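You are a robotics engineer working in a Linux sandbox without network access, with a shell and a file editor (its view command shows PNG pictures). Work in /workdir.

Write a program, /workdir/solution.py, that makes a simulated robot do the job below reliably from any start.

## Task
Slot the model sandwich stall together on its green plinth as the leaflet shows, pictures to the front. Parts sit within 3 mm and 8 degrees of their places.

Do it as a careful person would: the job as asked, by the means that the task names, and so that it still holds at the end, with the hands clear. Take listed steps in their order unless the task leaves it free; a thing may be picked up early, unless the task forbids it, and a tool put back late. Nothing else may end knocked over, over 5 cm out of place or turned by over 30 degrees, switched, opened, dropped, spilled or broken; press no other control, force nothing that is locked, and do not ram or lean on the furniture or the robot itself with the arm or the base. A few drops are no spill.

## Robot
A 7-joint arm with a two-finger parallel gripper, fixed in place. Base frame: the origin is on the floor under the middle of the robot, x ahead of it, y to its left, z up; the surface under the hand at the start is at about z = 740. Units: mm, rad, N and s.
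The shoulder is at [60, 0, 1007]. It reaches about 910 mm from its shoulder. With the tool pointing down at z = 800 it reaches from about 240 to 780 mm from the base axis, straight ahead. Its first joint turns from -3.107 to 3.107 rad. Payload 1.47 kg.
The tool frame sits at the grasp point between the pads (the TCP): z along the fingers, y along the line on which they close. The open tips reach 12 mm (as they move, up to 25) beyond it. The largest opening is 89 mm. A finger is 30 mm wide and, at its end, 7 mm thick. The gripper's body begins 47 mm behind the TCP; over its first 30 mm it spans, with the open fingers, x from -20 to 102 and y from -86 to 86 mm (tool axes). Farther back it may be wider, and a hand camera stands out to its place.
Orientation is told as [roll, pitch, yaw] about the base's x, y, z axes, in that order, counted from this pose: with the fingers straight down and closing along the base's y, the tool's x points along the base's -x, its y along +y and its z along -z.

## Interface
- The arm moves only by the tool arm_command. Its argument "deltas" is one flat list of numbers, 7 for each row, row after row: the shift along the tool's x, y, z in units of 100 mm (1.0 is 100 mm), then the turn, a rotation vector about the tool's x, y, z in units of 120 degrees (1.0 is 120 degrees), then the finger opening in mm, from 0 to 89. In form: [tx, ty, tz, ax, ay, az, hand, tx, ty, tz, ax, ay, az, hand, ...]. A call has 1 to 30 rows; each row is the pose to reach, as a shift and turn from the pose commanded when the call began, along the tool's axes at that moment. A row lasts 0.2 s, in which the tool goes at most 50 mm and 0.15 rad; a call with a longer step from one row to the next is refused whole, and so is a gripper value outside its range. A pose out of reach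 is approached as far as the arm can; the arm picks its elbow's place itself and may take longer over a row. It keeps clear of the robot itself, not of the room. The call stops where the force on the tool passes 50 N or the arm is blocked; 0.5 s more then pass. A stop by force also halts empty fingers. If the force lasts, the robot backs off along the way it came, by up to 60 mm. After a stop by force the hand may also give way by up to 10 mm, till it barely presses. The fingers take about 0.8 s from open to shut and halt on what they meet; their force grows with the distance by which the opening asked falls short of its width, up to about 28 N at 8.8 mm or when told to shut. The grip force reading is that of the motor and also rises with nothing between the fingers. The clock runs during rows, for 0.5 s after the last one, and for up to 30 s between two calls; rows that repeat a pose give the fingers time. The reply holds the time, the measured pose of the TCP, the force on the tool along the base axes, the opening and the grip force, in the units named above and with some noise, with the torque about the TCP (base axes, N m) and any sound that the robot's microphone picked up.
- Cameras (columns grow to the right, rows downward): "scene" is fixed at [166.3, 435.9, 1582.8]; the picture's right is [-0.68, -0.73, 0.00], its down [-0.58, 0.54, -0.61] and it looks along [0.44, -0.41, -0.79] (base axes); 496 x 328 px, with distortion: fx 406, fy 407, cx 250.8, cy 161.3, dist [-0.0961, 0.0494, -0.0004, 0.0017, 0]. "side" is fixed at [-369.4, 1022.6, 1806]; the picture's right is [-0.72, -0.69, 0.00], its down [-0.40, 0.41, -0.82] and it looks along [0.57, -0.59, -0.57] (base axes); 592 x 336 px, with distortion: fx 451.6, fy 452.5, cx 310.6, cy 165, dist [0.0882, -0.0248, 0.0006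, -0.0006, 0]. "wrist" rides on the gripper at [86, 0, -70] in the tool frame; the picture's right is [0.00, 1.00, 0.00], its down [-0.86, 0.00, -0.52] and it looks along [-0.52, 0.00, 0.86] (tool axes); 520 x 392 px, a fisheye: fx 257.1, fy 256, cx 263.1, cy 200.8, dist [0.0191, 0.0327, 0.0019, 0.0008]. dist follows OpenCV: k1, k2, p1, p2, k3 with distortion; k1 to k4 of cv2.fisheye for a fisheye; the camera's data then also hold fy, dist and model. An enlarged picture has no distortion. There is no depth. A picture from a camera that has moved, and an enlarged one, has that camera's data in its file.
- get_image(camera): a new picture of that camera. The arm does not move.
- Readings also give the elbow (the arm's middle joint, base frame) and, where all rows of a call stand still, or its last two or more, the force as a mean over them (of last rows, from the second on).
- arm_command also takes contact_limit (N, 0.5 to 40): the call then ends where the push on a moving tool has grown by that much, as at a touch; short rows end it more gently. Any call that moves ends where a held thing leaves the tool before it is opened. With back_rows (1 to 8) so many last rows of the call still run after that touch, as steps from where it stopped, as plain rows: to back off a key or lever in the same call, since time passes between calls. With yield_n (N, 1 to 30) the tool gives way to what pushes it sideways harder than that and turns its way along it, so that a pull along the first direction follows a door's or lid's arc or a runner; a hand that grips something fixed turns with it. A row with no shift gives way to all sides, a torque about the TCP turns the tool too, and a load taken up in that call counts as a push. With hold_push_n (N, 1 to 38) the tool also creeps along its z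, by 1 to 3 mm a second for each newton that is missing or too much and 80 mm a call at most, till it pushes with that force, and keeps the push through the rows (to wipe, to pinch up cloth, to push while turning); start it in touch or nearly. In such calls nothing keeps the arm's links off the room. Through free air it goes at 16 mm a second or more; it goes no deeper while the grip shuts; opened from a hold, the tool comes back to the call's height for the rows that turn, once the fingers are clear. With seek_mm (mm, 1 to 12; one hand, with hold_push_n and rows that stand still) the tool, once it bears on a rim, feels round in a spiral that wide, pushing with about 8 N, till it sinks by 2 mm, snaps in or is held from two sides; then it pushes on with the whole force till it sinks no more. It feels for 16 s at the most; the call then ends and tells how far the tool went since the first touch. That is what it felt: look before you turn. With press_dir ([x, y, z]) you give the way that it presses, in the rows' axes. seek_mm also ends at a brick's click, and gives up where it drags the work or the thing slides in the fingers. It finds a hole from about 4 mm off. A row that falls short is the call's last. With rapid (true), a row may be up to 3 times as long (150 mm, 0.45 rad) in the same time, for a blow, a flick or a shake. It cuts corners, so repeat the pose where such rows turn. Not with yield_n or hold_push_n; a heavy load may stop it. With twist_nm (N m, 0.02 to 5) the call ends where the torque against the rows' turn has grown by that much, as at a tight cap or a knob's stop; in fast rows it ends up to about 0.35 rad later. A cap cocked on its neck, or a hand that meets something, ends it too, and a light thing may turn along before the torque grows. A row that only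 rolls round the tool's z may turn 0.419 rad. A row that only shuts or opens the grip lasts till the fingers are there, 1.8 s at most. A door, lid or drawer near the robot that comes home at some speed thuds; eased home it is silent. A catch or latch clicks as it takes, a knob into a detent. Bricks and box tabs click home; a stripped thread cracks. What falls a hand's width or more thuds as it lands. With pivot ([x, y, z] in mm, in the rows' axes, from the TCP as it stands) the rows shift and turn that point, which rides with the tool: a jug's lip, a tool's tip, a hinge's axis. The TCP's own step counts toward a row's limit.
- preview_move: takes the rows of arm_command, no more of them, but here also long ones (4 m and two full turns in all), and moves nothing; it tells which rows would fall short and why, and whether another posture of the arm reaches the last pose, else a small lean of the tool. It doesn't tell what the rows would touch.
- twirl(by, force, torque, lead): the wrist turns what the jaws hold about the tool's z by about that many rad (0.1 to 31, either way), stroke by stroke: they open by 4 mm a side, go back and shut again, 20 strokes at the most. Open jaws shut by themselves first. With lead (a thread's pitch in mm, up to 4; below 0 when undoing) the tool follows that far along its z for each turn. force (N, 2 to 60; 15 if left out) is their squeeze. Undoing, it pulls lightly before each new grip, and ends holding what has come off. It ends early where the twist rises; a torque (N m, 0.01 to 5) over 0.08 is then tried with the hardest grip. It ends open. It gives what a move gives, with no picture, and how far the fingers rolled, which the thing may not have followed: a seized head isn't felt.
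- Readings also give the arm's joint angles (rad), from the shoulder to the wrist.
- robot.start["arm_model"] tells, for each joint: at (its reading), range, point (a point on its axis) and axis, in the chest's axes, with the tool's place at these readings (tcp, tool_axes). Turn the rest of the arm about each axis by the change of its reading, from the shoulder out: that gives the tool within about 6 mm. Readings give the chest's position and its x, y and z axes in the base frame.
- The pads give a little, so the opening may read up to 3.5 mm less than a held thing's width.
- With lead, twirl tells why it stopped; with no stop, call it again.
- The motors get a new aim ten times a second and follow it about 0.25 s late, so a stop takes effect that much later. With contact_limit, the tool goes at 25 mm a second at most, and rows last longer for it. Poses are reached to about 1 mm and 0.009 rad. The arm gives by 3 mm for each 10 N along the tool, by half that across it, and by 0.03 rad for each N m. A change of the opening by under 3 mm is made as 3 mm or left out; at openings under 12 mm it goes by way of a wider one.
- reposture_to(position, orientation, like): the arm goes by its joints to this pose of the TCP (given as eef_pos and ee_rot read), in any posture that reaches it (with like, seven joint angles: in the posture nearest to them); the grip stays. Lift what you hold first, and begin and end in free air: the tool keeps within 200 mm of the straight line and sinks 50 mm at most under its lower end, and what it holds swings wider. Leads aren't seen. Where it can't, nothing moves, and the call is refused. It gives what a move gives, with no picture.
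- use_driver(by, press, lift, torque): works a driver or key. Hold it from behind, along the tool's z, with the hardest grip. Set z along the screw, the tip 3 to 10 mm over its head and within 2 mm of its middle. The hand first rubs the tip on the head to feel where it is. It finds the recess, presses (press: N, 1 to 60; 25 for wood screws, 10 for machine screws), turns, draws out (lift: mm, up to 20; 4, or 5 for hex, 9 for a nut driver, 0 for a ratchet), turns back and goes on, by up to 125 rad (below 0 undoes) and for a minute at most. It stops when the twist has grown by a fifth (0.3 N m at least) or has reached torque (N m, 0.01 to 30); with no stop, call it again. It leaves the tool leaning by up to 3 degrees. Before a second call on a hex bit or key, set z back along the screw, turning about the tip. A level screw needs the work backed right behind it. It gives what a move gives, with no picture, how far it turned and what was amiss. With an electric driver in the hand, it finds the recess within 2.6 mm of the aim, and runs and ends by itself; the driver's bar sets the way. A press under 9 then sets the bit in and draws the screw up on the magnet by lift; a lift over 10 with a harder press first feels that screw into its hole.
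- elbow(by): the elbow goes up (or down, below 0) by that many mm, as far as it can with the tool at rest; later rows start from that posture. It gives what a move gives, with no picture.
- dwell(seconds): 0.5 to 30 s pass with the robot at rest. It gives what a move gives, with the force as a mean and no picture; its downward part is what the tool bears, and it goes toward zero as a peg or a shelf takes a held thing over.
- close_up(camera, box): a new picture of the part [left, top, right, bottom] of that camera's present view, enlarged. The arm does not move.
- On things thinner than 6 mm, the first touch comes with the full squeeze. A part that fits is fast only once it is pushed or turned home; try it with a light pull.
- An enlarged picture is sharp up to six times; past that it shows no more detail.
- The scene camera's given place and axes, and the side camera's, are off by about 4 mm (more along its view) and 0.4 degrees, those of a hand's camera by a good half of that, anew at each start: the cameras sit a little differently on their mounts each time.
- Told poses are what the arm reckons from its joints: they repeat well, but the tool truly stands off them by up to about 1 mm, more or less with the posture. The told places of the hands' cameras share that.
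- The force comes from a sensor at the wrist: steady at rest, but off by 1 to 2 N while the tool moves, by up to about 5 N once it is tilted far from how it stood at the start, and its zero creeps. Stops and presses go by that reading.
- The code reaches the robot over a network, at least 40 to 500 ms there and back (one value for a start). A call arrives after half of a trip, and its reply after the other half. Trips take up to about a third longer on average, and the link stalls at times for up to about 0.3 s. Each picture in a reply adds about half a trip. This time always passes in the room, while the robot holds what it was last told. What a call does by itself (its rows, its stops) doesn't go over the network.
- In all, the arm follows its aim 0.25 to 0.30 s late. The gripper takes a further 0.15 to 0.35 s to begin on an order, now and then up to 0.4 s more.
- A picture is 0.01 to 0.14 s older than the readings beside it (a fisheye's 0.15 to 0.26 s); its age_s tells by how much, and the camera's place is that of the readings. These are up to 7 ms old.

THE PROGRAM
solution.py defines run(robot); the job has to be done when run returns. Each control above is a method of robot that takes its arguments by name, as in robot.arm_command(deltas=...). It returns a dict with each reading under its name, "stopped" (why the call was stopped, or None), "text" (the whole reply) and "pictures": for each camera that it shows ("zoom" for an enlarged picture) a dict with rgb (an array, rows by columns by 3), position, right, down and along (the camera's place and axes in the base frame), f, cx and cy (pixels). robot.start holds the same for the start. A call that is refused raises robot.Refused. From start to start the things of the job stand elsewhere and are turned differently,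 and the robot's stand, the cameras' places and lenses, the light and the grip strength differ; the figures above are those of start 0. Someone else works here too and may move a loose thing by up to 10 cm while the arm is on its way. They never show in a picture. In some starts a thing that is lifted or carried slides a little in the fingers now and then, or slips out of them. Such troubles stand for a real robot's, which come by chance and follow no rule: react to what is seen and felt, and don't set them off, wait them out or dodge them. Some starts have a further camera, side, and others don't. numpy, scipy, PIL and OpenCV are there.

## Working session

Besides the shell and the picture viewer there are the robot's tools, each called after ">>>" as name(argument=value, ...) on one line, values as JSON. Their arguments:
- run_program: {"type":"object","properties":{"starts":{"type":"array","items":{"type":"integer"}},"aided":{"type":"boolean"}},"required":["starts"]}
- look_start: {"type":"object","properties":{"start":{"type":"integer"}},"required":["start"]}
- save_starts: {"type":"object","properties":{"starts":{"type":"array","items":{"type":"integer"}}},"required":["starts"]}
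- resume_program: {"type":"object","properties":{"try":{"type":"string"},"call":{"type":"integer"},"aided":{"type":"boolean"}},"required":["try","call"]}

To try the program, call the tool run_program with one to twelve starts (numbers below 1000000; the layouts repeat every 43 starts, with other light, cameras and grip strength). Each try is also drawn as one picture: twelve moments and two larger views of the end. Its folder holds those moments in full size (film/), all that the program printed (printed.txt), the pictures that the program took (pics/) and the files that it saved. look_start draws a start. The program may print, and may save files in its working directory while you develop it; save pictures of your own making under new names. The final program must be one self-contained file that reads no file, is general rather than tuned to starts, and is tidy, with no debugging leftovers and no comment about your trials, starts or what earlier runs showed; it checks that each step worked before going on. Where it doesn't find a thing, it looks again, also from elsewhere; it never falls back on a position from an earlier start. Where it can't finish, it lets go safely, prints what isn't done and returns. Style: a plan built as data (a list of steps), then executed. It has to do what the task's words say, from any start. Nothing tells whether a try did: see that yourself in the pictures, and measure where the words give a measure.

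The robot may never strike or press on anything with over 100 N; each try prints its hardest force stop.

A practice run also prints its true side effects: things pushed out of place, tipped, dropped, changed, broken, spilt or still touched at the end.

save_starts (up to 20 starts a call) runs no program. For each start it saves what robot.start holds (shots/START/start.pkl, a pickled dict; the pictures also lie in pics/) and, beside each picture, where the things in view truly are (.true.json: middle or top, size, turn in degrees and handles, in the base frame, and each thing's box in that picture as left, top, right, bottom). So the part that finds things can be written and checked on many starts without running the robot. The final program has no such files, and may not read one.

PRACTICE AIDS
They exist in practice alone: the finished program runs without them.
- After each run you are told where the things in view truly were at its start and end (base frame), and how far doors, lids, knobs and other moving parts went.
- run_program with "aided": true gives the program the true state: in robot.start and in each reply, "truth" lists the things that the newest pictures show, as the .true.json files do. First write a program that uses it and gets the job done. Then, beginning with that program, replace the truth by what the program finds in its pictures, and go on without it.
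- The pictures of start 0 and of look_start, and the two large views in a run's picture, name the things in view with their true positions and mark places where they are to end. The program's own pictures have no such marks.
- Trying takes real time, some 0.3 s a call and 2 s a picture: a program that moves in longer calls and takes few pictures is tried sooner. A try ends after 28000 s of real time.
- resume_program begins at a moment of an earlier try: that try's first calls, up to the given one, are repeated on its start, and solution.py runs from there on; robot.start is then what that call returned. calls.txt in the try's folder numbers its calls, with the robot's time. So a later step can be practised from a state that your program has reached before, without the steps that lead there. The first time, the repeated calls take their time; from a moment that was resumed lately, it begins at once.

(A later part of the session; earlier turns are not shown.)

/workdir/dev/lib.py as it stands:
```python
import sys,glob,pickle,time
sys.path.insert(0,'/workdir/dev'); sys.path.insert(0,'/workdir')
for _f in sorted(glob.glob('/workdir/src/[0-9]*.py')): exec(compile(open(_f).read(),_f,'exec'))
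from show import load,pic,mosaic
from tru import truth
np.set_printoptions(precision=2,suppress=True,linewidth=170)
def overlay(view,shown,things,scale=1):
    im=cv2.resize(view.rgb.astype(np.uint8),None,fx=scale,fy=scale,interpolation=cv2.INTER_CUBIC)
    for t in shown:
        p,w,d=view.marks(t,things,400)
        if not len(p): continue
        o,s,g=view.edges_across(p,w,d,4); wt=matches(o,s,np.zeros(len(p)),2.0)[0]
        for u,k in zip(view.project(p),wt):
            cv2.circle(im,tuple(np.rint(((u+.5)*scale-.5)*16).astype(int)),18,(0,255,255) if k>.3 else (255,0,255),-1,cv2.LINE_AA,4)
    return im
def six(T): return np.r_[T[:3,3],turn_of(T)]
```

>>> run_program(starts=[45,47,54,56,57,59,66,68,75,83,84,46], aided=true)

```text
start 45: the program ran to its end; ended at 985 s after 347 calls; force stops 0; side effects: none; picture: runs/040_start45/film.png
truly, at the start (base frame, mm): stall back wall middle [685.0, 265.0, 788.0], turned -90.0 degrees; stall side wall middle [600.0, 305.0, 791.0], turned -90.0 degrees; stall side wall middle [685.0, -175.0, 791.0], turned -90.0 degrees; dotted stall panel middle [600.0, -135.0, 770.0], turned -90.0 degrees; model chalkboard middle [515.0, -80.0, 771.0], turned -90.0 degrees; dark tree half middle [685.0, -100.0, 787.0], turned -90.0 degrees; stall counter middle [680.0, -10.0, 769.0], turned -90.0 degrees; striped stall roof middle [679.0, 117.0, 774.0], turned -90.0 degrees; stall sign middle [515.0, 265.0, 767.0], turned -90.0 degrees; pale tree half middle [600.0, 225.0, 780.0], turned -90.0 degrees; model table middle [515.0, -130.0, 764.0], turned -90.0 degrees; model parasol middle [515.0, -188.0, 783.0], turned -90.0 degrees; stall plinth middle [550.0, 65.0, 764.0], turned -90.0 degrees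; stall parts board middle [595.0, 65.0, 756.0], turned -90.0 degrees
truly, at the end (base frame, mm): stall back wall middle [595.0, 104.0, 804.0], turned -90.0 degrees; stall side wall middle [572.0, 151.0, 807.0], turned 180.0 degrees; stall side wall middle [572.0, 58.0, 807.0], turned 0.0 degrees; dotted stall panel middle [548.0, 104.0, 786.0], turned -90.0 degrees; model chalkboard middle [515.0, -80.0, 771.0], turned -90.0 degrees; dark tree half middle [685.0, -100.0, 787.0], turned -90.0 degrees; stall counter middle [549.0, 104.0, 807.0], turned -90.0 degrees; striped stall roof middle [360.0, 16.0, 751.0], turned -90.0 degrees; stall sign middle [515.0, 265.0, 767.0], turned -90.0 degrees; pale tree half middle [600.0, 225.0, 780.0], turned -90.0 degrees; model table middle [515.0, -130.0, 764.0], turned -90.0 degrees; model parasol middle [515.0, -188.0, 783.0], turned -90.0 degrees; stall plinth middle [550.0, 65.0, 764.0], turned -90.0 degrees; stall parts board middle [595.0, 65.0, 756.0], turned -90.0 degrees; stall leaflet middle [861.0, 67.0, 873.0], turned -93.0 degrees
Trouble: the arm stopped on its way (dropped for practice).
Trouble: the arm stopped on its way (dropped for practice).
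Trouble: the arm stopped on its way (dropped for practice).
Trouble: no grip on the roof lets it go in.
Not fitted: roof, sign, dark tree, pale tree, table, parasol, chalkboard.
calls 347 time 985.4 pics 101 cpu 316

start 47: the program ran to its end; ended at 343 s after 145 calls; force stops 0; side effects: none; picture: runs/040_start47/film.png
truly, at the start (base frame, mm): stall back wall middle [685.0, 215.0, 788.0], turned -90.0 degrees; stall side wall middle [600.0, 255.0, 791.0], turned -90.0 degrees; stall side wall middle [685.0, -225.0, 791.0], turned -90.0 degrees; dotted stall panel middle [600.0, -185.0, 770.0], turned -90.0 degrees; model chalkboard middle [515.0, -130.0, 771.0], turned -90.0 degrees; dark tree half middle [685.0, -150.0, 787.0], turned -90.0 degrees; stall counter middle [680.0, -60.0, 769.0], turned -90.0 degrees; striped stall roof middle [679.0, 67.0, 774.0], turned -90.0 degrees; stall sign middle [515.0, 215.0, 767.0], turned -90.0 degrees; pale tree half middle [600.0, 175.0, 780.0], turned -90.0 degrees; model table middle [515.0, -180.0, 764.0], turned -90.0 degrees; model parasol middle [515.0, -238.0, 783.0], turned -90.0 degrees; stall plinth middle [550.0, 15.0, 764.0], turned -90.0 degrees; blue napkin middle [594.0, -458.0, 764.0], its own corners [[649.0, -401.0, 779.0], [585.0, -411.0, 753.0], [542.0, -560.0, 773.0], [672.0, -485.0, 754.0]], 25% lying open; stall parts board middle [595.0, 15.0, 756.0], turned -90.0 degrees
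truly, at the end (base frame, mm): stall back wall middle [595.0, 55.0, 804.0], turned -90.0 degrees; stall side wall middle [558.0, 248.0, 757.0], turned -99.0 degrees; stall side wall middle [685.0, -225.0, 791.0], turned -90.0 degrees; dotted stall panel middle [600.0, -185.0, 770.0], turned -90.0 degrees; model chalkboard middle [515.0, -130.0, 771.0], turned -90.0 degrees; dark tree half middle [685.0, -150.0, 787.0], turned -90.0 degrees; stall counter middle [680.0, -60.0, 769.0], turned -90.0 degrees; striped stall roof middle [679.0, 67.0, 774.0], turned -90.0 degrees; stall sign middle [515.0, 215.0, 767.0], turned -90.0 degrees; pale tree half middle [600.0, 175.0, 780.0], turned -90.0 degrees; model table middle [515.0, -180.0, 764.0], turned -90.0 degrees; model parasol middle [515.0, -238.0, 783.0], turned -90.0 degrees; stall plinth middle [549.0, 15.0, 764.0], turned -90.0 degrees; stall parts board middle [595.0, 15.0, 756.0], turned -90.0 degrees; yellow napkin middle [681.0, 490.0, 763.0], its own corners [[633.0, 505.0, 740.0], [603.0, 456.0, 792.0], [780.0, 469.0, 768.0], [721.0, 455.0, 740.0]], 20% lying open; stall leaflet middle [871.0, -22.0, 873.0], turned -89.0 degrees
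Trouble: the arm stopped on its way (dropped for practice).
Trouble: the back wall has missed its place.
Trouble: the back wall has missed its place.
] += 1; L = f(**k)
                      ~^^^^^
    return self._answer()
           ~~~~~~~~~~~~^^
Refused: row 1 steps farther than a row can; nothing moved

calls 145 time 342.7 pics 43 cpu 46

start 54: the program ran to its end; ended at 886 s after 354 calls; force stops 0; side effects: none; picture: runs/040_start54/film.png
truly, at the start (base frame, mm): stall back wall middle [735.0, 215.0, 788.0], turned -90.0 degrees; stall side wall middle [650.0, 255.0, 791.0], turned -90.0 degrees; stall side wall middle [735.0, -225.0, 791.0], turned -90.0 degrees; dotted stall panel middle [650.0, -185.0, 770.0], turned -90.0 degrees; model chalkboard middle [565.0, -130.0, 771.0], turned -90.0 degrees; dark tree half middle [735.0, -150.0, 787.0], turned -90.0 degrees; stall counter middle [730.0, -60.0, 769.0], turned -90.0 degrees; striped stall roof middle [729.0, 67.0, 774.0], turned -90.0 degrees; stall sign middle [565.0, 215.0, 767.0], turned -90.0 degrees; pale tree half middle [650.0, 175.0, 780.0], turned -90.0 degrees; model table middle [565.0, -180.0, 764.0], turned -90.0 degrees; model parasol middle [565.0, -238.0, 783.0], turned -90.0 degrees; blue napkin middle [644.0, -457.0, 764.0], its own corners [[699.0, -401.0, 779.0], [635.0, -411.0, 753.0], [592.0, -560.0, 773.0], [722.0, -485.0, 754.0]], 25% lying open; stall plinth middle [600.0, 15.0, 764.0], turned -90.0 degrees
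truly, at the end (base frame, mm): stall back wall middle [645.0, 56.0, 804.0], turned -90.0 degrees; stall side wall middle [622.0, 102.0, 807.0], turned 180.0 degrees; stall side wall middle [622.0, 9.0, 807.0], turned 180.0 degrees; dotted stall panel middle [599.0, 55.0, 786.0], turned -90.0 degrees; model chalkboard middle [558.0, 93.0, 787.0], turned -90.0 degrees; dark tree half middle [628.0, -50.0, 803.0], turned -90.0 degrees; stall counter middle [599.0, 55.0, 807.0], turned -90.0 degrees; striped stall roof middle [617.0, 55.0, 848.0], turned -90.0 degrees; stall sign middle [618.0, 55.0, 870.0], turned -90.0 degrees; pale tree half middle [629.0, -50.0, 808.0], turned 0.0 degrees; model table middle [569.0, -43.0, 780.0], turned 15.0 degrees; model parasol middle [569.0, -43.0, 818.0], turned -60.0 degrees; stall plinth middle [600.0, 16.0, 764.0], turned -90.0 degrees; stall parts board middle [645.0, 15.0, 756.0], turned -90.0 degrees; stall leaflet middle [902.0, -14.0, 873.0], turned -87.0 degrees
Trouble: the arm stopped on its way (dropped for practice).
Trouble: the arm stopped on its way (dropped for practice).
Trouble: the arm stopped on its way (dropped for practice).
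Trouble: the arm stopped on its way (dropped for practice).
The stall is complete.
calls 354 time 885.9 pics 107 cpu 161

start 56: the program ran to its end; ended at 752 s after 325 calls; force stops 0; side effects: none; picture: runs/040_start56/film.png
truly, at the start (base frame, mm): stall back wall middle [685.0, 315.0, 788.0], turned -90.0 degrees; stall side wall middle [600.0, 355.0, 791.0], turned -90.0 degrees; stall side wall middle [685.0, -125.0, 791.0], turned -90.0 degrees; dotted stall panel middle [600.0, -85.0, 770.0], turned -90.0 degrees; model chalkboard middle [515.0, -30.0, 771.0], turned -90.0 degrees; dark tree half middle [685.0, -50.0, 787.0], turned -90.0 degrees; stall counter middle [680.0, 40.0, 769.0], turned -90.0 degrees; striped stall roof middle [679.0, 167.0, 774.0], turned -90.0 degrees; stall sign middle [515.0, 315.0, 767.0], turned -90.0 degrees; pale tree half middle [600.0, 275.0, 780.0], turned -90.0 degrees; model table middle [515.0, -80.0, 764.0], turned -90.0 degrees; model parasol middle [515.0, -138.0, 783.0], turned -90.0 degrees; stall plinth middle [550.0, 115.0, 764.0], turned -90.0 degrees; stall parts board middle [595.0, 115.0, 756.0], turned -90.0 degrees
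truly, at the end (base frame, mm): stall back wall middle [595.0, 155.0, 804.0], turned -90.0 degrees; stall side wall middle [572.0, 201.0, 807.0], turned 180.0 degrees; stall side wall middle [571.0, 109.0, 807.0], turned 0.0 degrees; dotted stall panel middle [548.0, 155.0, 786.0], turned -90.0 degrees; model chalkboard middle [508.0, 193.0, 787.0], turned -90.0 degrees; dark tree half middle [578.0, 49.0, 803.0], turned -90.0 degrees; stall counter middle [548.0, 155.0, 807.0], turned -90.0 degrees; striped stall roof middle [568.0, 155.0, 848.0], turned -90.0 degrees; stall sign middle [568.0, 156.0, 870.0], turned -90.0 degrees; pale tree half middle [578.0, 49.0, 808.0], turned 0.0 degrees; model table middle [518.0, 58.0, 780.0], turned -3.0 degrees; model parasol middle [517.0, 57.0, 818.0], turned 73.0 degrees; stall plinth middle [550.0, 115.0, 764.0], turned -90.0 degrees; stall parts board middle [595.0, 115.0, 756.0], turned -90.0 degrees; stall leaflet middle [849.0, 96.0, 873.0], turned -92.0 degrees
Trouble: the arm stopped on its way (dropped for practice).
Trouble: the dark tree does not sit at its place.
Trouble: the arm stopped on its way (dropped for practice).
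The stall is complete.
calls 325 time 751.9 pics 103 cpu 117

start 57: the program ran to its end; ended at 1041 s after 282 calls; force stops 0; side effects: none; picture: runs/040_start57/film.png
truly, at the start (base frame, mm): stall back wall middle [685.0, 315.0, 788.0], turned -90.0 degrees; stall side wall middle [600.0, 355.0, 791.0], turned -90.0 degrees; stall side wall middle [685.0, -125.0, 791.0], turned -90.0 degrees; dotted stall panel middle [600.0, -85.0, 770.0], turned -90.0 degrees; model chalkboard middle [515.0, -30.0, 771.0], turned -90.0 degrees; dark tree half middle [685.0, -50.0, 787.0], turned -90.0 degrees; stall counter middle [680.0, 40.0, 769.0], turned -90.0 degrees; striped stall roof middle [679.0, 167.0, 774.0], turned -90.0 degrees; stall sign middle [515.0, 315.0, 767.0], turned -90.0 degrees; pale tree half middle [600.0, 275.0, 780.0], turned -90.0 degrees; model table middle [515.0, -80.0, 764.0], turned -90.0 degrees; model parasol middle [515.0, -138.0, 783.0], turned -90.0 degrees; stall plinth middle [550.0, 115.0, 764.0], turned -90.0 degrees; stall parts board middle [595.0, 115.0, 756.0], turned -90.0 degrees; stall leaflet middle [851.0, 96.0, 873.0], turned -90.0 degrees
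truly, at the end (base frame, mm): stall back wall middle [595.0, 155.0, 804.0], turned -90.0 degrees; stall side wall middle [572.0, 202.0, 807.0], turned -180.0 degrees; stall side wall middle [572.0, 109.0, 807.0], turned 0.0 degrees; dotted stall panel middle [545.0, 154.0, 795.0], turned -90.0 degrees; model chalkboard middle [515.0, -30.0, 771.0], turned -90.0 degrees; dark tree half middle [685.0, -50.0, 787.0], turned -90.0 degrees; stall counter middle [680.0, 40.0, 769.0], turned -90.0 degrees; striped stall roof middle [679.0, 167.0, 774.0], turned -90.0 degrees; stall sign middle [515.0, 315.0, 767.0], turned -90.0 degrees; pale tree half middle [600.0, 275.0, 780.0], turned -90.0 degrees; model table middle [515.0, -80.0, 764.0], turned -90.0 degrees; model parasol middle [515.0, -138.0, 783.0], turned -90.0 degrees; stall plinth middle [550.0, 115.0, 764.0], turned -90.0 degrees; stall parts board middle [595.0, 115.0, 756.0], turned -90.0 degrees; stall leaflet middle [851.0, 96.0, 873.0], turned -90.0 degrees
Trouble: the arm stopped on its way (dropped for practice).
Trouble: the arm stopped on its way (dropped for practice).
Trouble: no grip on the dotted panel lets it go in.
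Not fitted: dotted panel, counter, roof, sign, dark tree, pale tree, table, parasol, chalkboard.
calls 282 time 1041.1 pics 79 cpu 396

start 59: the program ran to its end; ended at 448 s after 173 calls; force stops 0; side effects: none; picture: runs/040_start59/film.png
truly, at the start (base frame, mm): stall back wall middle [685.0, 215.0, 788.0], turned -90.0 degrees; stall side wall middle [600.0, 255.0, 791.0], turned -90.0 degrees; stall side wall middle [685.0, -225.0, 791.0], turned -90.0 degrees; dotted stall panel middle [600.0, -185.0, 770.0], turned -90.0 degrees; model chalkboard middle [515.0, -130.0, 771.0], turned -90.0 degrees; dark tree half middle [685.0, -150.0, 787.0], turned -90.0 degrees; stall counter middle [680.0, -60.0, 769.0], turned -90.0 degrees; striped stall roof middle [679.0, 67.0, 774.0], turned -90.0 degrees; stall sign middle [515.0, 215.0, 767.0], turned -90.0 degrees; pale tree half middle [600.0, 175.0, 780.0], turned -90.0 degrees; model table middle [515.0, -180.0, 764.0], turned -90.0 degrees; model parasol middle [515.0, -238.0, 783.0], turned -90.0 degrees; yellow napkin middle [680.0, 491.0, 763.0], its own corners [[633.0, 505.0, 740.0], [603.0, 456.0, 792.0], [780.0, 469.0, 768.0], [721.0, 455.0, 740.0]], 20% lying open
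truly, at the end (base frame, mm): stall back wall middle [595.0, 55.0, 804.0], turned -90.0 degrees; stall side wall middle [572.0, 102.0, 807.0], turned -180.0 degrees; stall side wall middle [572.0, 9.0, 807.0], turned 0.0 degrees; dotted stall panel middle [548.0, 55.0, 786.0], turned -90.0 degrees; model chalkboard middle [515.0, -130.0, 771.0], turned -90.0 degrees; dark tree half middle [685.0, -150.0, 787.0], turned -90.0 degrees; stall counter middle [548.0, 55.0, 807.0], turned -90.0 degrees; striped stall roof middle [573.0, 62.0, 854.0], turned -89.0 degrees; stall sign middle [515.0, 215.0, 767.0], turned -90.0 degrees; pale tree half middle [600.0, 175.0, 780.0], turned -90.0 degrees; model table middle [515.0, -180.0, 764.0], turned -90.0 degrees; model parasol middle [515.0, -238.0, 783.0], turned -90.0 degrees; stall plinth middle [550.0, 15.0, 764.0], turned -90.0 degrees; stall parts board middle [595.0, 15.0, 756.0], turned -90.0 degrees; stall leaflet middle [857.0, -32.0, 873.0], turned -92.0 degrees
Trouble: the arm stopped on its way (dropped for practice).
Trouble: the arm stopped on its way (dropped for practice).
Trouble: there is no way to hold the right wall.
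Not fitted: roof, sign, dark tree, pale tree, table, parasol, chalkboard.
calls 173 time 448.2 pics 58 cpu 377

start 66: the program ran to its end; ended at 641 s after 289 calls; force stops 0; side effects: none; picture: runs/040_start66/film.png
truly, at the start (base frame, mm): stall back wall middle [685.0, 265.0, 788.0], turned -90.0 degrees; stall side wall middle [600.0, 305.0, 791.0], turned -90.0 degrees; stall side wall middle [685.0, -175.0, 791.0], turned -90.0 degrees; dotted stall panel middle [600.0, -135.0, 770.0], turned -90.0 degrees; model chalkboard middle [515.0, -80.0, 771.0], turned -90.0 degrees; dark tree half middle [685.0, -100.0, 787.0], turned -90.0 degrees; stall counter middle [680.0, -10.0, 769.0], turned -90.0 degrees; striped stall roof middle [679.0, 117.0, 774.0], turned -90.0 degrees; stall sign middle [515.0, 265.0, 767.0], turned -90.0 degrees; pale tree half middle [600.0, 225.0, 780.0], turned -90.0 degrees; model table middle [515.0, -130.0, 764.0], turned -90.0 degrees; model parasol middle [515.0, -188.0, 783.0], turned -90.0 degrees; stall plinth middle [550.0, 65.0, 764.0], turned -90.0 degrees; stall parts board middle [595.0, 65.0, 756.0], turned -90.0 degrees
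truly, at the end (base frame, mm): stall back wall middle [595.0, 105.0, 804.0], turned -90.0 degrees; stall side wall middle [572.0, 152.0, 807.0], turned 180.0 degrees; stall side wall middle [572.0, 59.0, 807.0], turned 0.0 degrees; dotted stall panel middle [548.0, 105.0, 786.0], turned -90.0 degrees; model chalkboard middle [508.0, 143.0, 787.0], turned -90.0 degrees; dark tree half middle [578.0, 0.0, 803.0], turned -90.0 degrees; stall counter middle [547.0, 106.0, 807.0], turned -90.0 degrees; striped stall roof middle [568.0, 105.0, 848.0], turned -90.0 degrees; stall sign middle [568.0, 105.0, 870.0], turned -90.0 degrees; pale tree half middle [577.0, 0.0, 808.0], turned 0.0 degrees; model table middle [518.0, 7.0, 780.0], turned 0.0 degrees; model parasol middle [518.0, 7.0, 817.0], turned 15.0 degrees; stall plinth middle [550.0, 65.0, 764.0], turned -90.0 degrees; stall parts board middle [595.0, 65.0, 756.0], turned -90.0 degrees; stall leaflet middle [860.0, 58.0, 873.0], turned -88.0 degrees
Trouble: the arm stopped on its way (dropped for practice).
Trouble: the plinth is not where it was.
Trouble: the arm stopped on its way (dropped for practice).
The stall is complete.
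calls 289 time 640.6 pics 95 cpu 115

start 68: the program ran to its end; ended at 1485 s after 574 calls; force stops 0; side effects: none; picture: runs/040_start68/film.png
truly, at the start (base frame, mm): stall back wall middle [685.0, 365.0, 788.0], turned -90.0 degrees; stall side wall middle [600.0, 405.0, 791.0], turned -90.0 degrees; stall side wall middle [685.0, -75.0, 791.0], turned -90.0 degrees; dotted stall panel middle [600.0, -35.0, 770.0], turned -90.0 degrees; model chalkboard middle [515.0, 20.0, 771.0], turned -90.0 degrees; dark tree half middle [685.0, 0.0, 787.0], turned -90.0 degrees; stall counter middle [680.0, 90.0, 769.0], turned -90.0 degrees; striped stall roof middle [679.0, 217.0, 774.0], turned -90.0 degrees; stall sign middle [515.0, 365.0, 767.0], turned -90.0 degrees; pale tree half middle [600.0, 325.0, 780.0], turned -90.0 degrees; model table middle [515.0, -30.0, 764.0], turned -90.0 degrees; model parasol middle [515.0, -88.0, 783.0], turned -90.0 degrees; stall plinth middle [550.0, 165.0, 764.0], turned -90.0 degrees; stall parts board middle [595.0, 165.0, 756.0], turned -90.0 degrees
truly, at the end (base frame, mm): stall back wall middle [602.0, 209.0, 804.0], turned -95.0 degrees; stall side wall middle [583.0, 258.0, 807.0], turned 175.0 degrees; stall side wall middle [575.0, 165.0, 807.0], turned -5.0 degrees; dotted stall panel middle [555.0, 213.0, 786.0], turned -95.0 degrees; model chalkboard middle [519.0, 254.0, 787.0], turned -95.0 degrees; dark tree half middle [576.0, 105.0, 803.0], turned -95.0 degrees; stall counter middle [555.0, 213.0, 807.0], turned -95.0 degrees; striped stall roof middle [575.0, 211.0, 848.0], turned -95.0 degrees; stall sign middle [575.0, 211.0, 870.0], turned -95.0 degrees;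 pale tree half middle [577.0, 105.0, 808.0], turned -5.0 degrees; model table middle [518.0, 118.0, 780.0], turned 50.0 degrees; model parasol middle [518.0, 119.0, 818.0], turned -65.0 degrees; stall plinth middle [554.0, 173.0, 764.0], turned -95.0 degrees; stall parts board middle [595.0, 165.0, 756.0], turned -90.0 degrees; stall leaflet middle [853.0, 197.0, 873.0], turned -91.0 degrees
Trouble: the arm stopped on its way (dropped for practice).
Trouble: the arm stopped on its way (stopped in row 22: the held thing left the tool; the commanded pose is now the measured one).
Trouble: the back wall is not where it was.
Trouble: the back wall does not go in.
Trouble: the arm stopped on its way (stopped in row 7: the held thing left the tool; the commanded pose is now the measured one).
Trouble: the arm stopped on its way (dropped for practice).
Trouble: the arm stopped on its way (dropped for practice).
Trouble: the arm stopped on its way (dropped for practice).
The stall is complete.
calls 574 time 1485.1 pics 156 cpu 428

start 75: the program ran to its end; ended at 1011 s after 355 calls; force stops 0; side effects: none; picture: runs/040_start75/film.png
truly, at the start (base frame, mm): stall back wall middle [685.0, 315.0, 788.0], turned -90.0 degrees; stall side wall middle [600.0, 355.0, 791.0], turned -90.0 degrees; stall side wall middle [685.0, -125.0, 791.0], turned -90.0 degrees; dotted stall panel middle [600.0, -85.0, 770.0], turned -90.0 degrees; model chalkboard middle [515.0, -30.0, 771.0], turned -90.0 degrees; dark tree half middle [685.0, -50.0, 787.0], turned -90.0 degrees; stall counter middle [680.0, 40.0, 769.0], turned -90.0 degrees; striped stall roof middle [679.0, 167.0, 774.0], turned -90.0 degrees; stall sign middle [515.0, 315.0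, 767.0], turned -90.0 degrees; pale tree half middle [600.0, 275.0, 780.0], turned -90.0 degrees; model table middle [515.0, -80.0, 764.0], turned -90.0 degrees; model parasol middle [515.0, -138.0, 783.0], turned -90.0 degrees; stall plinth middle [550.0, 115.0, 764.0], turned -90.0 degrees; blue napkin middle [594.0, -357.0, 764.0], its own corners [[649.0, -301.0, 779.0], [585.0, -311.0, 753.0], [542.0, -460.0, 773.0], [672.0, -385.0, 754.0]], 25% lying open; stall parts board middle [595.0, 115.0, 756.0], turned -90.0 degrees
truly, at the end (base frame, mm): stall back wall middle [595.0, 154.0, 804.0], turned -90.0 degrees; stall side wall middle [572.0, 201.0, 807.0], turned -180.0 degrees; stall side wall middle [572.0, 108.0, 807.0], turned 0.0 degrees; dotted stall panel middle [548.0, 154.0, 786.0], turned -90.0 degrees; model chalkboard middle [508.0, 192.0, 787.0], turned -90.0 degrees; dark tree half middle [578.0, 49.0, 803.0], turned -90.0 degrees; stall counter middle [548.0, 154.0, 807.0], turned -90.0 degrees; striped stall roof middle [568.0, 154.0, 848.0], turned -90.0 degrees; stall sign middle [568.0, 154.0, 870.0], turned -90.0 degrees; pale tree half middle [578.0, 48.0, 808.0], turned 0.0 degrees; model table middle [518.0, 57.0, 780.0], turned -22.0 degrees; model parasol middle [520.0, 57.0, 817.0], turned -165.0 degrees; stall plinth middle [550.0, 115.0, 764.0], turned -90.0 degrees; stall parts board middle [595.0, 115.0, 756.0], turned -90.0 degrees; stall leaflet middle [858.0, 143.0, 873.0], turned -92.0 degrees
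Trouble: the back wall has slipped out.
Trouble: the arm stopped on its way (stopped in row 4: the held thing left the tool; the commanded pose is now the measured one).
Trouble: the arm stopped on its way (dropped for practice).
Trouble: the table has slipped out.
Trouble: the arm stopped on its way (dropped for practice).
The stall is complete.
calls 355 time 1010.9 pics 113 cpu 201

start 83: the program ran to its end; ended at 1030 s after 441 calls; force stops 0; side effects: none; picture: runs/040_start83/film.png
truly, at the start (base frame, mm): stall back wall middle [685.0, 315.0, 788.0], turned -90.0 degrees; stall side wall middle [600.0, 355.0, 791.0], turned -90.0 degrees; stall side wall middle [685.0, -125.0, 791.0], turned -90.0 degrees; dotted stall panel middle [600.0, -85.0, 770.0], turned -90.0 degrees; model chalkboard middle [515.0, -30.0, 771.0], turned -90.0 degrees; dark tree half middle [685.0, -50.0, 787.0], turned -90.0 degrees; stall counter middle [680.0, 40.0, 769.0], turned -90.0 degrees; striped stall roof middle [679.0, 167.0, 774.0], turned -90.0 degrees; stall sign middle [515.0, 315.0, 767.0], turned -90.0 degrees; pale tree half middle [600.0, 275.0, 780.0], turned -90.0 degrees; model table middle [515.0, -80.0, 764.0], turned -90.0 degrees; model parasol middle [515.0, -138.0, 783.0], turned -90.0 degrees; stall plinth middle [550.0, 115.0, 764.0], turned -90.0 degrees; stall parts board middle [595.0, 115.0, 756.0], turned -90.0 degrees
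truly, at the end (base frame, mm): stall back wall middle [596.0, 154.0, 804.0], turned -90.0 degrees; stall side wall middle [573.0, 201.0, 807.0], turned 180.0 degrees; stall side wall middle [572.0, 108.0, 807.0], turned 0.0 degrees; dotted stall panel middle [549.0, 154.0, 786.0], turned -90.0 degrees; model chalkboard middle [509.0, 192.0, 787.0], turned -90.0 degrees; dark tree half middle [579.0, 48.0, 803.0], turned -90.0 degrees; stall counter middle [549.0, 155.0, 807.0], turned -91.0 degrees; striped stall roof middle [568.0, 155.0, 848.0], turned -90.0 degrees; stall sign middle [569.0, 154.0, 870.0], turned -90.0 degrees; pale tree half middle [579.0, 48.0, 808.0], turned 0.0 degrees; model table middle [519.0, 56.0, 780.0], turned 0.0 degrees; model parasol middle [520.0, 56.0, 817.0], turned -165.0 degrees; stall plinth middle [551.0, 114.0, 764.0], turned -90.0 degrees; stall parts board middle [595.0, 115.0, 756.0], turned -90.0 degrees; stall leaflet middle [849.0, 156.0, 873.0], turned -93.0 degrees
Trouble: the arm stopped on its way (dropped for practice).
Trouble: the arm stopped on its way (dropped for practice).
Trouble: the arm stopped on its way (dropped for practice).
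Trouble: the fingers did not get hold of the counter.
Trouble: the fingers did not get hold of the counter.
Trouble: the fingers did not get hold of the counter.
Trouble: the arm stopped on its way (dropped for practice).
Trouble: the dark tree does not sit at its place.
The stall is complete.
calls 441 time 1030.3 pics 134 cpu 222

start 84: the program ran to its end; ended at 1084 s after 507 calls; force stops 0; side effects: none; picture: runs/040_start84/film.png
truly, at the start (base frame, mm): stall back wall middle [735.0, 365.0, 788.0], turned -90.0 degrees; stall side wall middle [650.0, 405.0, 791.0], turned -90.0 degrees; stall side wall middle [735.0, -75.0, 791.0], turned -90.0 degrees; dotted stall panel middle [650.0, -35.0, 770.0], turned -90.0 degrees; model chalkboard middle [565.0, 20.0, 771.0], turned -90.0 degrees; dark tree half middle [735.0, 0.0, 787.0], turned -90.0 degrees; stall counter middle [730.0, 90.0, 769.0], turned -90.0 degrees; striped stall roof middle [729.0, 217.0, 774.0], turned -90.0 degrees; stall sign middle [565.0, 365.0, 767.0], turned -90.0 degrees; pale tree half middle [650.0, 325.0, 780.0], turned -90.0 degrees; model table middle [565.0, -30.0, 764.0], turned -90.0 degrees; model parasol middle [565.0, -88.0, 783.0], turned -90.0 degrees; stall plinth middle [600.0, 165.0, 764.0], turned -90.0 degrees; stall parts board middle [645.0, 165.0, 756.0], turned -90.0 degrees; blue napkin middle [644.0, -307.0, 764.0], its own corners [[699.0, -251.0, 779.0], [635.0, -261.0, 753.0], [592.0, -410.0, 773.0], [722.0, -335.0, 754.0]], 25% lying open
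truly, at the end (base frame, mm): stall back wall middle [645.0, 202.0, 804.0], turned -91.0 degrees; stall side wall middle [623.0, 249.0, 807.0], turned 179.0 degrees; stall side wall middle [622.0, 156.0, 807.0], turned -1.0 degrees; dotted stall panel middle [598.0, 203.0, 786.0], turned -91.0 degrees; model chalkboard middle [559.0, 242.0, 787.0], turned -91.0 degrees; dark tree half middle [627.0, 97.0, 803.0], turned -90.0 degrees; stall counter middle [598.0, 203.0, 807.0], turned 89.0 degrees; striped stall roof middle [618.0, 203.0, 848.0], turned -91.0 degrees; stall sign middle [619.0, 203.0, 870.0], turned -91.0 degrees; pale tree half middle [627.0, 97.0, 808.0], turned 0.0 degrees; model table middle [568.0, 105.0, 780.0], turned -1.0 degrees; model parasol middle [569.0, 106.0, 818.0], turned -61.0 degrees; stall plinth middle [600.0, 163.0, 764.0], turned -91.0 degrees; stall parts board middle [645.0, 165.0, 756.0], turned -90.0 degrees; stall leaflet middle [921.0, 138.0, 873.0], turned -90.0 degrees
Trouble: the arm stopped on its way (dropped for practice).
Trouble: the arm stopped on its way (dropped for practice).
Trouble: the arm stopped on its way (dropped for practice).
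Trouble: the arm stopped on its way (dropped for practice).
Trouble: the dark tree does not sit at its place.
Trouble: the dark tree has missed its place.
Trouble: the dark tree has missed its place.
The stall is complete.
calls 507 time 1083.9 pics 149 cpu 205

start 46: the program ran to its end; ended at 1073 s after 426 calls; force stops 0; side effects: none; picture: runs/040_start46/film.png
truly, at the start (base frame, mm): stall back wall middle [735.0, 365.0, 788.0], turned -90.0 degrees; stall side wall middle [650.0, 405.0, 791.0], turned -90.0 degrees; stall side wall middle [735.0, -75.0, 791.0], turned -90.0 degrees; dotted stall panel middle [650.0, -35.0, 770.0], turned -90.0 degrees; model chalkboard middle [565.0, 20.0, 771.0], turned -90.0 degrees; dark tree half middle [735.0, 0.0, 787.0], turned -90.0 degrees; stall counter middle [730.0, 90.0, 769.0], turned -90.0 degrees; striped stall roof middle [729.0, 217.0, 774.0], turned -90.0 degrees; stall sign middle [565.0, 365.0, 767.0], turned -90.0 degrees; pale tree half middle [650.0, 325.0, 780.0], turned -90.0 degrees; model table middle [565.0, -30.0, 764.0], turned -90.0 degrees; model parasol middle [529.0, -113.0, 765.0], turned 29.0 degrees; stall plinth middle [600.0, 165.0, 764.0], turned -90.0 degrees; stall parts board middle [645.0, 165.0, 756.0], turned -90.0 degrees
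truly, at the end (base frame, mm): stall back wall middle [645.0, 203.0, 804.0], turned -90.0 degrees; stall side wall middle [622.0, 250.0, 807.0], turned 180.0 degrees; stall side wall middle [622.0, 157.0, 807.0], turned 0.0 degrees; dotted stall panel middle [598.0, 203.0, 786.0], turned -90.0 degrees; model chalkboard middle [558.0, 241.0, 787.0], turned -90.0 degrees; dark tree half middle [628.0, 98.0, 803.0], turned -90.0 degrees; stall counter middle [598.0, 203.0, 807.0], turned -90.0 degrees; striped stall roof middle [618.0, 203.0, 848.0], turned -90.0 degrees; stall sign middle [618.0, 203.0, 870.0], turned -89.0 degrees; pale tree half middle [629.0, 97.0, 808.0], turned 180.0 degrees; model table middle [569.0, 105.0, 780.0], turned 2.0 degrees; model parasol middle [569.0, 104.0, 818.0], turned -15.0 degrees; stall plinth middle [600.0, 163.0, 764.0], turned -90.0 degrees; stall parts board middle [645.0, 165.0, 756.0], turned -90.0 degrees; stall leaflet middle [910.0, 160.0, 873.0], turned -92.0 degrees
Trouble: the arm stopped on its way (dropped for practice).
Trouble: the arm stopped on its way (dropped for practice).
Trouble: the arm stopped on its way (dropped for practice).
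Trouble: the arm stopped on its way (dropped for practice).
The stall is complete.
calls 426 time 1073.4 pics 138 cpu 267
```

```bash
cd /workdir; cat > dev/ts.sh <<'E'
#!/bin/bash
# ts.sh RUN [from-regex] [n] : very short trace
grep -v "fit#\|    off\|@arm\|@elb\|snap#\|PATTERN\|^[^ ]* [^ ]* >> \(examine\|sight\|find\|fetch\|seat\|inspect\|recover\|pick\)\|<< inspect" /workdir/runs/$1/trace.txt | awk "/${2:-INJECT|left the tool}/{f=1} f" | sed 's/array//g; s/np.float64//g; s/np.True_/T/; s/np.False_/F/; s/  */ /g' | cut -c1-${W:-140} | head -${3:-60}
E
chmod +x dev/ts.sh; dev/ts.sh 040_start45 "INJECT.*roof" 90
```

```text
[170 343] INJECT DROP travel roof [536.39 106.69 884.47]
[171 345] PRINT Trouble: the arm stopped on its way (dropped for practice).
[179 368] << examine (([567.24, 105.26, 771.74]), (0.96), ([638.69, 115.39, 773.03])) cpu 16.0
[180 368] << find (([638.69, 115.39, 773.03]), 180, []) cpu 16.1
[184 387] << fetch False cpu 0.2
[184 387] >> nudge roof
[191 420] << nudge [639.49 54.99 773.03] cpu 13.7
[195 431] << examine (([639.49, 54.99, 755.74]), (0.91), ([639.19, 55.17, 768.36])) cpu 10.6
[196 431] << find (([639.19, 55.17, 768.36]), 171, []) cpu 10.7
[200 449] << fetch False cpu 0.2
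[200 449] >> nudge roof
[207 480] << nudge [640.19 24.97 768.36] cpu 12.6
[211 491] << examine (([640.19, 24.97, 755.74]), 0.86, ([639.09, 24.43, 768.58])) cpu 7.7
[212 491] << find (([639.09, 24.43, 768.58]), 170, []) cpu 7.8
[216 506] << fetch False cpu 0.2
[216 506] >> nudge roof
[223 539] << nudge [654.29 50.63 768.58] cpu 13.6
[227 547] << examine (([654.29, 50.63, 755.74]), (0.88), ([639.03, 24.65, 769.17])) cpu 6.7
[228 547] << find (([639.03, 24.65, 769.17]), 170, []) cpu 6.8
[232 561] << fetch False cpu 0.2
[232 561] >> nudge roof
[239 595] << nudge [653.73 50.35 769.17] cpu 14.8
[243 604] << examine (([653.73, 50.35, 755.74]), (0.86), ([638.96, 24.59, 768.85])) cpu 6.9
[244 604] << find (([638.96, 24.59, 768.85]), 170, []) cpu 7.0
[248 619] << fetch False cpu 0.2
[248 619] >> nudge roof
[255 657] << nudge [653.66 50.39 768.85] cpu 19.0
[259 665] << examine (([653.66, 50.39, 755.74]), (0.88), ([638.85, 24.43, 768.87])) cpu 6.7
[260 665] << find (([638.85, 24.43, 768.87]), 170, []) cpu 6.8
[264 680] << fetch False cpu 0.2
[264 680] >> nudge roof
[271 715] << nudge [653.45 50.34 768.87] cpu 16.1
[275 723] << examine (([653.45, 50.34, 755.74]), (0.88), ([638.89, 24.42, 768.7 ])) cpu 5.8
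[276 723] << find (([638.89, 24.42, 768.7 ]), 170, []) cpu 5.9
[280 737] << fetch False cpu 0.2
[280 737] >> nudge roof
[287 771] << nudge [653.59 50.22 768.7 ] cpu 14.8
[291 779] << examine (([653.59, 50.22, 755.74]), (0.88), ([638.79, 24.56, 768.55])) cpu 6.0
[292 779] << find (([638.79, 24.56, 768.55]), 170, []) cpu 6.1
[296 794] << fetch False cpu 0.2
[296 794] >> nudge roof
[303 830] << nudge [654.39 51.56 768.55] cpu 17.5
[307 839] << examine (([654.39, 51.56, 755.74]), (0.88), ([638.65, 24.47, 768.35])) cpu 5.6
[308 839] << find (([638.65, 24.47, 768.35]), 170, []) cpu 5.7
[312 852] << fetch False cpu 0.2
[312 852] >> nudge roof
[319 883] << nudge [638.35 -5.63 768.35] cpu 13.6
[323 894] << examine (([638.35, -5.63, 755.74]), (0.93), ([640.92, -7.14, 767.28])) cpu 6.8
[324 894] << find (([640.92, -7.14, 767.28]), 180, []) cpu 6.9
[335 942] << fetch (([ 45., -1., -28., 176., -0., -39.]), 57.5, T) cpu 15.5
[335 942] >> put_down roof
[339 969] TRUTH roof* true[360. 16. 761.] y-90.0 t178 err[0.1 0. 2. ]
[340 969] TRUTH roof* true[360. 16. 761.] y-90.0 t178 err[-0.3 0.1 2.1]
[341 972] let go: off [-0.14 -0.03 3.83 -0.67 3.39 0.71]
[343 977] PRINT Trouble: no grip on the roof lets it go in.
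[347 985] PRINT Not fitted: roof, sign, dark tree, pale tree, table, parasol, chalkboard.
[347 985] PRINT calls 347 time 985.4 pics 101 cpu 316
```

```bash
cd /workdir; grep -v "fit#" runs/040_start45/trace.txt | awk '/^\[216 /{f=1} f' | head -14 | cut -c1-200; ls runs/040_start45/pics | tail -120 | grep png | tr '\n' ' '; sed -n 13,30p dev/rv.py
```

```text
[216 506] << inspect back wall [ 0.2 -0.1  0. ] 0.1; left wall [-0.2  0.  -0.1] 0.4; right wall [-0.3  0.2  0.3] 0.3; dotted panel [0.2 0.1 0.1] 0.2; counter [0.4 0.7 0.4] 1.4 cpu 2.2
[216 506] snap#21 fetch
[216 506] >> fetch roof
[216 506] << fetch False cpu 0.2
[216 506] >> nudge roof
[217 526] @arm 21 [ 575.5 -106.9  819.6] [ -12.3  -38.4 -115.7] F [-0.4 -0.1 -0.5] g 0.0 22.2 j3 0.171  
[218 529] @arm 9 cont=3 [ 557.3 -124.8  788. ] [ -12.2  -38.3 -115.7] F [-0.5 -0.5 -0.8] g 0.0 22.7 j3 0.157  
[219 531] @arm 7 cont=2 [ 557.9 -124.6  784.9] [ -12.3  -38.4 -115.7] F [-1.3 -0.3 -0.3] g 0.0 22.6 j3 0.157 stopped in row 5: the force on the tool changed by as much a 
[220 532] @arm 3 [ 557.7 -124.6  786.1] [ -12.2  -38.3 -115.7] F [-0.9  0.1 -1. ] g 0.0 22.1 j3 0.157  
[221 534] @arm 9 cont=3 [574.2 -95.4 786.1] [ -12.3  -38.3 -115.7] F [-0.6 -0.2 -1. ] g 0.0 22.4 j3 0.168  
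[222 536] @arm 3 [572.9 -98.4 789.4] [ -12.2  -38.3 -115.7] F [-0.8 -0.2 -0.9] g 0.0 22.2 j3 0.166  
[223 539] @arm 8 cont=6 [591.2 -80.9 820.4] [ -12.2  -38.3 -115.7] F [-0.7 -0.5 -0.5] g 0.0 22.5 j3 0.171  
[223 539] << nudge [654.29  50.63 768.58] cpu 13.6
[223 539] >> find roof
177_zoom.png 183_zoom.png 184_zoom.png 195_zoom.png 196_zoom.png 198_zoom.png 210_zoom.png 212_zoom.png 215_zoom.png 216_zoom.png 218_zoom.png 221_zoom.png 231_zoom.png 234_zoom.png 235_zoom.png 237_zoom.png 239_zoom.png 249_zoom.png 251_zoom.png 252_zoom.png 255_zoom.png 257_zoom.png 267_zoom.png 269_zoom.png 270_zoom.png 273_zoom.png 275_zoom.png 285_zoom.png 287_zoom.png 288_zoom.png 290_zoom.png 293_zoom.png 303_zoom.png 305_zoom.png 306_zoom.png 308_zoom.png 310_zoom.png 320_zoom.png 322_zoom.png 323_zoom.png 325_zoom.png 327_zoom.png 337_zoom.png 339_zoom.png 340_zoom.png 342_zoom.png 344_zoom.png 354_zoom.png 356_zoom.png 357_zoom.png 359_zoom.png 361_zoom.png 371_zoom.png 373_zoom.png 374_zoom.png 376_zoom.png 378_zoom.png 381_zoom.png 390_zoom.png 391_zoom.png     for a in sys.argv[4:]:
        if a[0]=='v': ims.append((a,np.ascontiguousarray(L['views'][int(a[1:])]['lens']['rgb'][::-1,::-1] if L['views'][int(a[1:])]['camera']=='wrist' else L['views'][int(a[1:])]['lens']['rgb']))); continue
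        k,_,vi=a.lstrip('p').partition('.'); v,T,f=rebuild(L,int(k),'pre' if a[0]=='p' else 'post',int(vi or -1))
        im=overlay(v,[T[n] for n in f['shown']],list(T.values()))
        ims.append((f"{a} {f['shown'][0]} {f['q']:.2f}",np.ascontiguousarray(im[::-1,::-1] if v.camera.name=='wrist' else im)))
    mosaic(ims,int(sys.argv[2]),int(sys.argv[3]))
```

```bash
cd /workdir; dev/ts.sh 040_start57 "INJECT.*dotted" 24; echo; dev/ts.sh 040_start59 "INJECT.*roof" 40; grep "<< inspect" runs/040_start59/trace.txt | tail -3
```

```text
[95 219] INJECT DROP travel dotted panel [538.76 155.43 809.91]
[96 221] PRINT Trouble: the arm stopped on its way (dropped for practice).
[104 241] << examine (([548.43, 155.45, 771.09]), (0.89), ([544.85, 154.36, 794.48])) cpu 10.8
[104 241] << find (([544.85, 154.36, 794.48]), 16, []) cpu 10.9
[108 258] << fetch False cpu 2.2
[108 258] >> nudge dotted panel
[116 297] << nudge [492.75 185.36 794.48] cpu 14.1
[122 313] << examine (([492.75, 185.36, 771.09]), (0.92), ([544.97, 154.46, 794.63])) cpu 9.7
[122 313] << find (([544.97, 154.46, 794.63]), 16, []) cpu 9.9
[126 330] << fetch False cpu 2.8
[126 330] >> nudge dotted panel
[134 370] << nudge [492.77 184.96 794.63] cpu 13.8
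[140 388] << examine (([492.77, 184.96, 771.09]), (0.92), ([544.78, 154.6 , 794.35])) cpu 14.7
[140 388] << find (([544.78, 154.6 , 794.35]), 16, []) cpu 15.0
[144 408] << fetch False cpu 2.4
[144 408] >> nudge dotted panel
[152 453] << nudge [492.78 185.1 794.35] cpu 19.9
[158 470] << examine (([492.78, 185.1 , 771.09]), (0.92), ([544.89, 154.4 , 794.23])) cpu 14.2
[158 470] << find (([544.89, 154.4 , 794.23]), 16, []) cpu 14.5
[162 492] << fetch False cpu 3.1
[162 492] >> nudge dotted panel
[170 537] << nudge [492.59 184.5 794.23] cpu 19.7
[176 555] << examine (([492.59, 184.5 , 771.09]), (0.88), ([544.82, 154.31, 794.68])) cpu 15.1
[176 555] << find (([544.82, 154.31, 794.68]), 16, []) cpu 15.3

[135 291] INJECT DROP travel roof [521.81 55.32 868.12]
[136 293] PRINT Trouble: the arm stopped on its way (dropped for practice).
[142 304] << examine (([566.48, 55.78, 771.05]), (0.87), ([572.32, 62.54, 853.11])) cpu 7.4
[142 304] << find (([572.32, 62.54, 853.11]), 1, []) cpu 7.4
[146 319] >> straighten right wall
[146 319] << straighten False cpu 0.1
[148 326] TRUTH left wall true[572. 9. 807.] y0.0 t0 err[-0.5 93.5 -0.7]
[150 331] TRUTH left wall true[572. 9. 807.] y0.0 t0 err[-0.5 93.5 -0.7]
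[152 338] TRUTH left wall true[572. 9. 807.] y0.0 t0 err[-0.5 93.5 -0.7]
[152 338] << examine (([569.91, 9.18, 771.05]), (0.41), ([570.28, 3.38, 809.7 ])) cpu 10.0
[155 352] TRUTH left wall true[572. 9. 807.] y0.0 t0 err[-0.5 93.5 -0.7]
[157 361] TRUTH left wall true[572. 9. 807.] y0.0 t0 err[-0.5 93.5 -0.7]
[159 367] TRUTH left wall true[572. 9. 807.] y0.0 t0 err[-0.5 93.5 -0.7]
[161 374] TRUTH left wall true[572. 9. 807.] y0.0 t0 err[-0.5 93.5 -0.7]
[161 374] << examine (([680.05, 19.55, 756.55]), (0.42), ([615.28, 51.48, 777.93])) cpu 10.4
[164 388] TRUTH left wall true[572. 9. 807.] y0.0 t0 err[-0.5 93.5 -0.7]
[166 393] TRUTH left wall true[572. 9. 807.] y0.0 t0 err[-0.5 93.5 -0.7]
[168 405] TRUTH left wall true[572. 9. 807.] y0.0 t0 err[-0.5 93.5 -0.7]
[168 405] << examine (([568.05, -28.45, 772.55]), 0.93, ([571.62, 8.63, 806.07])) cpu 16.6
[168 405] << find (([571.62, 8.63, 806.07]), 2, []) cpu 44.6
[168 405] << fetch False cpu 288.9
[168 405] >> nudge right wall
[168 405] PRINT Trouble: there is no way to hold the right wall.
[173 448] PRINT Not fitted: roof, sign, dark tree, pale tree, table, parasol, chalkboard.
[173 448] PRINT calls 173 time 448.2 pics 58 cpu 377
[108 228] << inspect back wall [0.3 0.1 0.2] 0.2; left wall [0.  0.4 0. ] 0.2; right wall [-0.1  0.3  0.1] 0.2; dotted panel [-0.4 -0.1  0. ] 0.2 cpu 1.8
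[127 269] << inspect back wall [0.2 0.1 0.2] 0.2; left wall [-0.   0.6  0.2] 0.4; right wall [-0.2  0.3  0.1] 0.2; dotted panel [-0.8  0.   0. ] 0.3; counter [0.3 0.6 0.5] 0.7 cpu 1.3
[146 319] << inspect back wall [0.2 0.1 0.2] 0.2; left wall [-0.   0.6  0.2] 0.4; right wall [1.9 1.4 0. ] 3.2; dotted panel [-0.8  0.   0. ] 0.3; counter [0.3 0.6 0.5] 0.7 cpu 1.0
```

```bash
cd /workdir/dev; export OMP_NUM_THREADS=1 OPENBLAS_NUM_THREADS=1; grep "^\[146 " ../runs/040_start59/trace.txt | grep -i "right wall" | cut -c1-150;  grep "^\[15[02] " ../runs/040_start59/trace.txt | cut -c1-150 | head -40
```

```text
[146 319]   fit#141 v[46, 47] q=0.00 right wall:[-0. -0.  0.  0.  0.  0.]
[146 319]   fit#142 v[46, 47] q=0.00 right wall:[-0. -0.  0.  0.  0.  0.]
[146 319]   fit#143 v[46, 47] q=0.67 right wall:[ 1.12 -0.43 -0.04  0.21  0.38 -0.12]
[146 319] >> straighten right wall
[146 319] << inspect back wall [0.2 0.1 0.2] 0.2; left wall [-0.   0.6  0.2] 0.4; right wall [1.9 1.4 0. ] 3.2; dotted panel [-0.8  0.   0. ] 0.3; cou
[146 319] >> find right wall
[146 319] >> examine right wall
[150 331]    TRUTH left wall true[572.   9. 807.] y0.0 t0 err[-0.5 93.5 -0.7]
[150 331]   fit#148 v[48, 49] q=0.00 right wall:[0. 0. 0. 0. 0. 0.]
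[150 331]     fit# credence 0.00 [569.91   9.18 806.05] 0
[150 331]   fit#149 v[48, 49] q=0.22 right wall:[-6.47  1.36 -0.41  2.62 -0.11  0.55]
[150 331]     fit# credence 0.14 [585.05 -21.61 842.13] 93
[150 331]   fit#150 v[48, 49] q=0.29 right wall:[-0.98 -1.75  3.05 -4.4  -3.63 -3.95]
[150 331]     fit# credence 0.09 [541.84  42.12 839.02] 85
[150 331]   fit#151 v[48, 49] q=0.13 right wall:[0.9  2.13 3.34 3.96 2.79 0.14]
[150 331]     fit# credence 0.12 [602.49  39.84 842.9 ] 94
[150 331]   fit#152 v[48, 49] q=0.23 right wall:[-7.88  1.45  4.47  3.05  1.09 -0.2 ]
[150 331]     fit# credence 0.18 [601.44  24.26 842.22] 93
[150 331]   fit#153 v[48, 49] q=0.55 right wall:[-2.4   1.33 -2.01 -2.4  -5.61 -4.82]
[150 331]     fit# credence 0.48 [588.92  -3.47 773.88] 87
[150 331]   fit#154 v[48, 49] q=0.60 right wall:[ 0.58  0.   -0.27  0.87  5.49 -9.49]
[150 331]     fit# credence 0.00 [592.11   2.19 772.55] 91
[150 331]   fit#155 v[48, 49] q=0.55 right wall:[-0.35 -0.09 -0.84 -0.82 -0.36 -3.15]
[150 331]     fit# credence 0.00 [589.46   1.14 772.46] 89
[150 331]   fit#156 v[48, 49] q=0.38 right wall:[-0.56 -0.07  1.28 -0.8   0.29 -1.41]
[150 331]     fit# credence 0.38 [571.19 -20.18 772.48] 89
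[150 331]   fit#157 v[48, 49] q=0.25 right wall:[ 3.77  1.91 -2.1  -3.08 -2.52  1.05]
[150 331]     fit# credence 0.23 [586.41  -6.59 842.67] 87
[150 331]   fit#158 v[48, 49] q=0.44 right wall:[-0.58 -0.65 -1.5  -2.26  0.51  3.19]
[150 331]     fit# credence 0.15 [600.53  46.68 840.11] 88
[150 331]   fit#159 v[48, 49] q=0.27 right wall:[-1.89  0.15  4.96  1.53 -4.22 -1.63]
[150 331]     fit# credence 0.24 [589.44  -1.78 840.91] 91
[150 331]   fit#160 v[48, 49] q=0.38 right wall:[ 1.54 -1.09 -0.2   6.89  0.1  -0.33]
[150 331]     fit# credence 0.35 [591.31 -13.28 839.67] 97
[152 338]    TRUTH left wall true[572.   9. 807.] y0.0 t0 err[-0.5 93.5 -0.7]
[152 338]   fit#161 v[48, 49, 50] q=0.00 right wall:[ 0.82  0.36  0.   -0.1   0.06 -0.14]
[152 338]     fit# credence 0.00 [570.73   9.54 806.05] 0
[152 338]   fit#162 v[48, 49, 50] q=0.31 right wall:[-0.71 -0.26  0.11  3.07  0.02 -2.9 ]
[152 338]     fit# credence 0.17 [588.19  -3.59 773.69] 90
[152 338]   fit#163 v[48, 49, 50] q=0.31 right wall:[ 0.31  0.57  1.78 -3.29  0.19  4.62]
[152 338]     fit# credence 0.28 [559.97   2.01 813.67] 10
[152 338]   fit#164 v[48, 49, 50] q=0.28 right wall:[ 0.14 -2.7  -1.92  0.13 -1.88 -2.89]
[152 338]     fit# credence 0.20 [566.28   6.09 813.68] 1
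[152 338]   fit#165 v[48, 49, 50] q=0.31 right wall:[-0.44 -3.67 -1.87  0.95  0.16  0.7 ]
[152 338]     fit# credence 0.26 [563.68   6.48 817.1 ] 175
[152 338]   fit#166 v[48, 49, 50] q=0.35 right wall:[-0.88 -1.79 -1.85 -1.06  0.86 -0.24]
[152 338]     fit# credence 0.29 [571.43   6.17 818.02] 180
```

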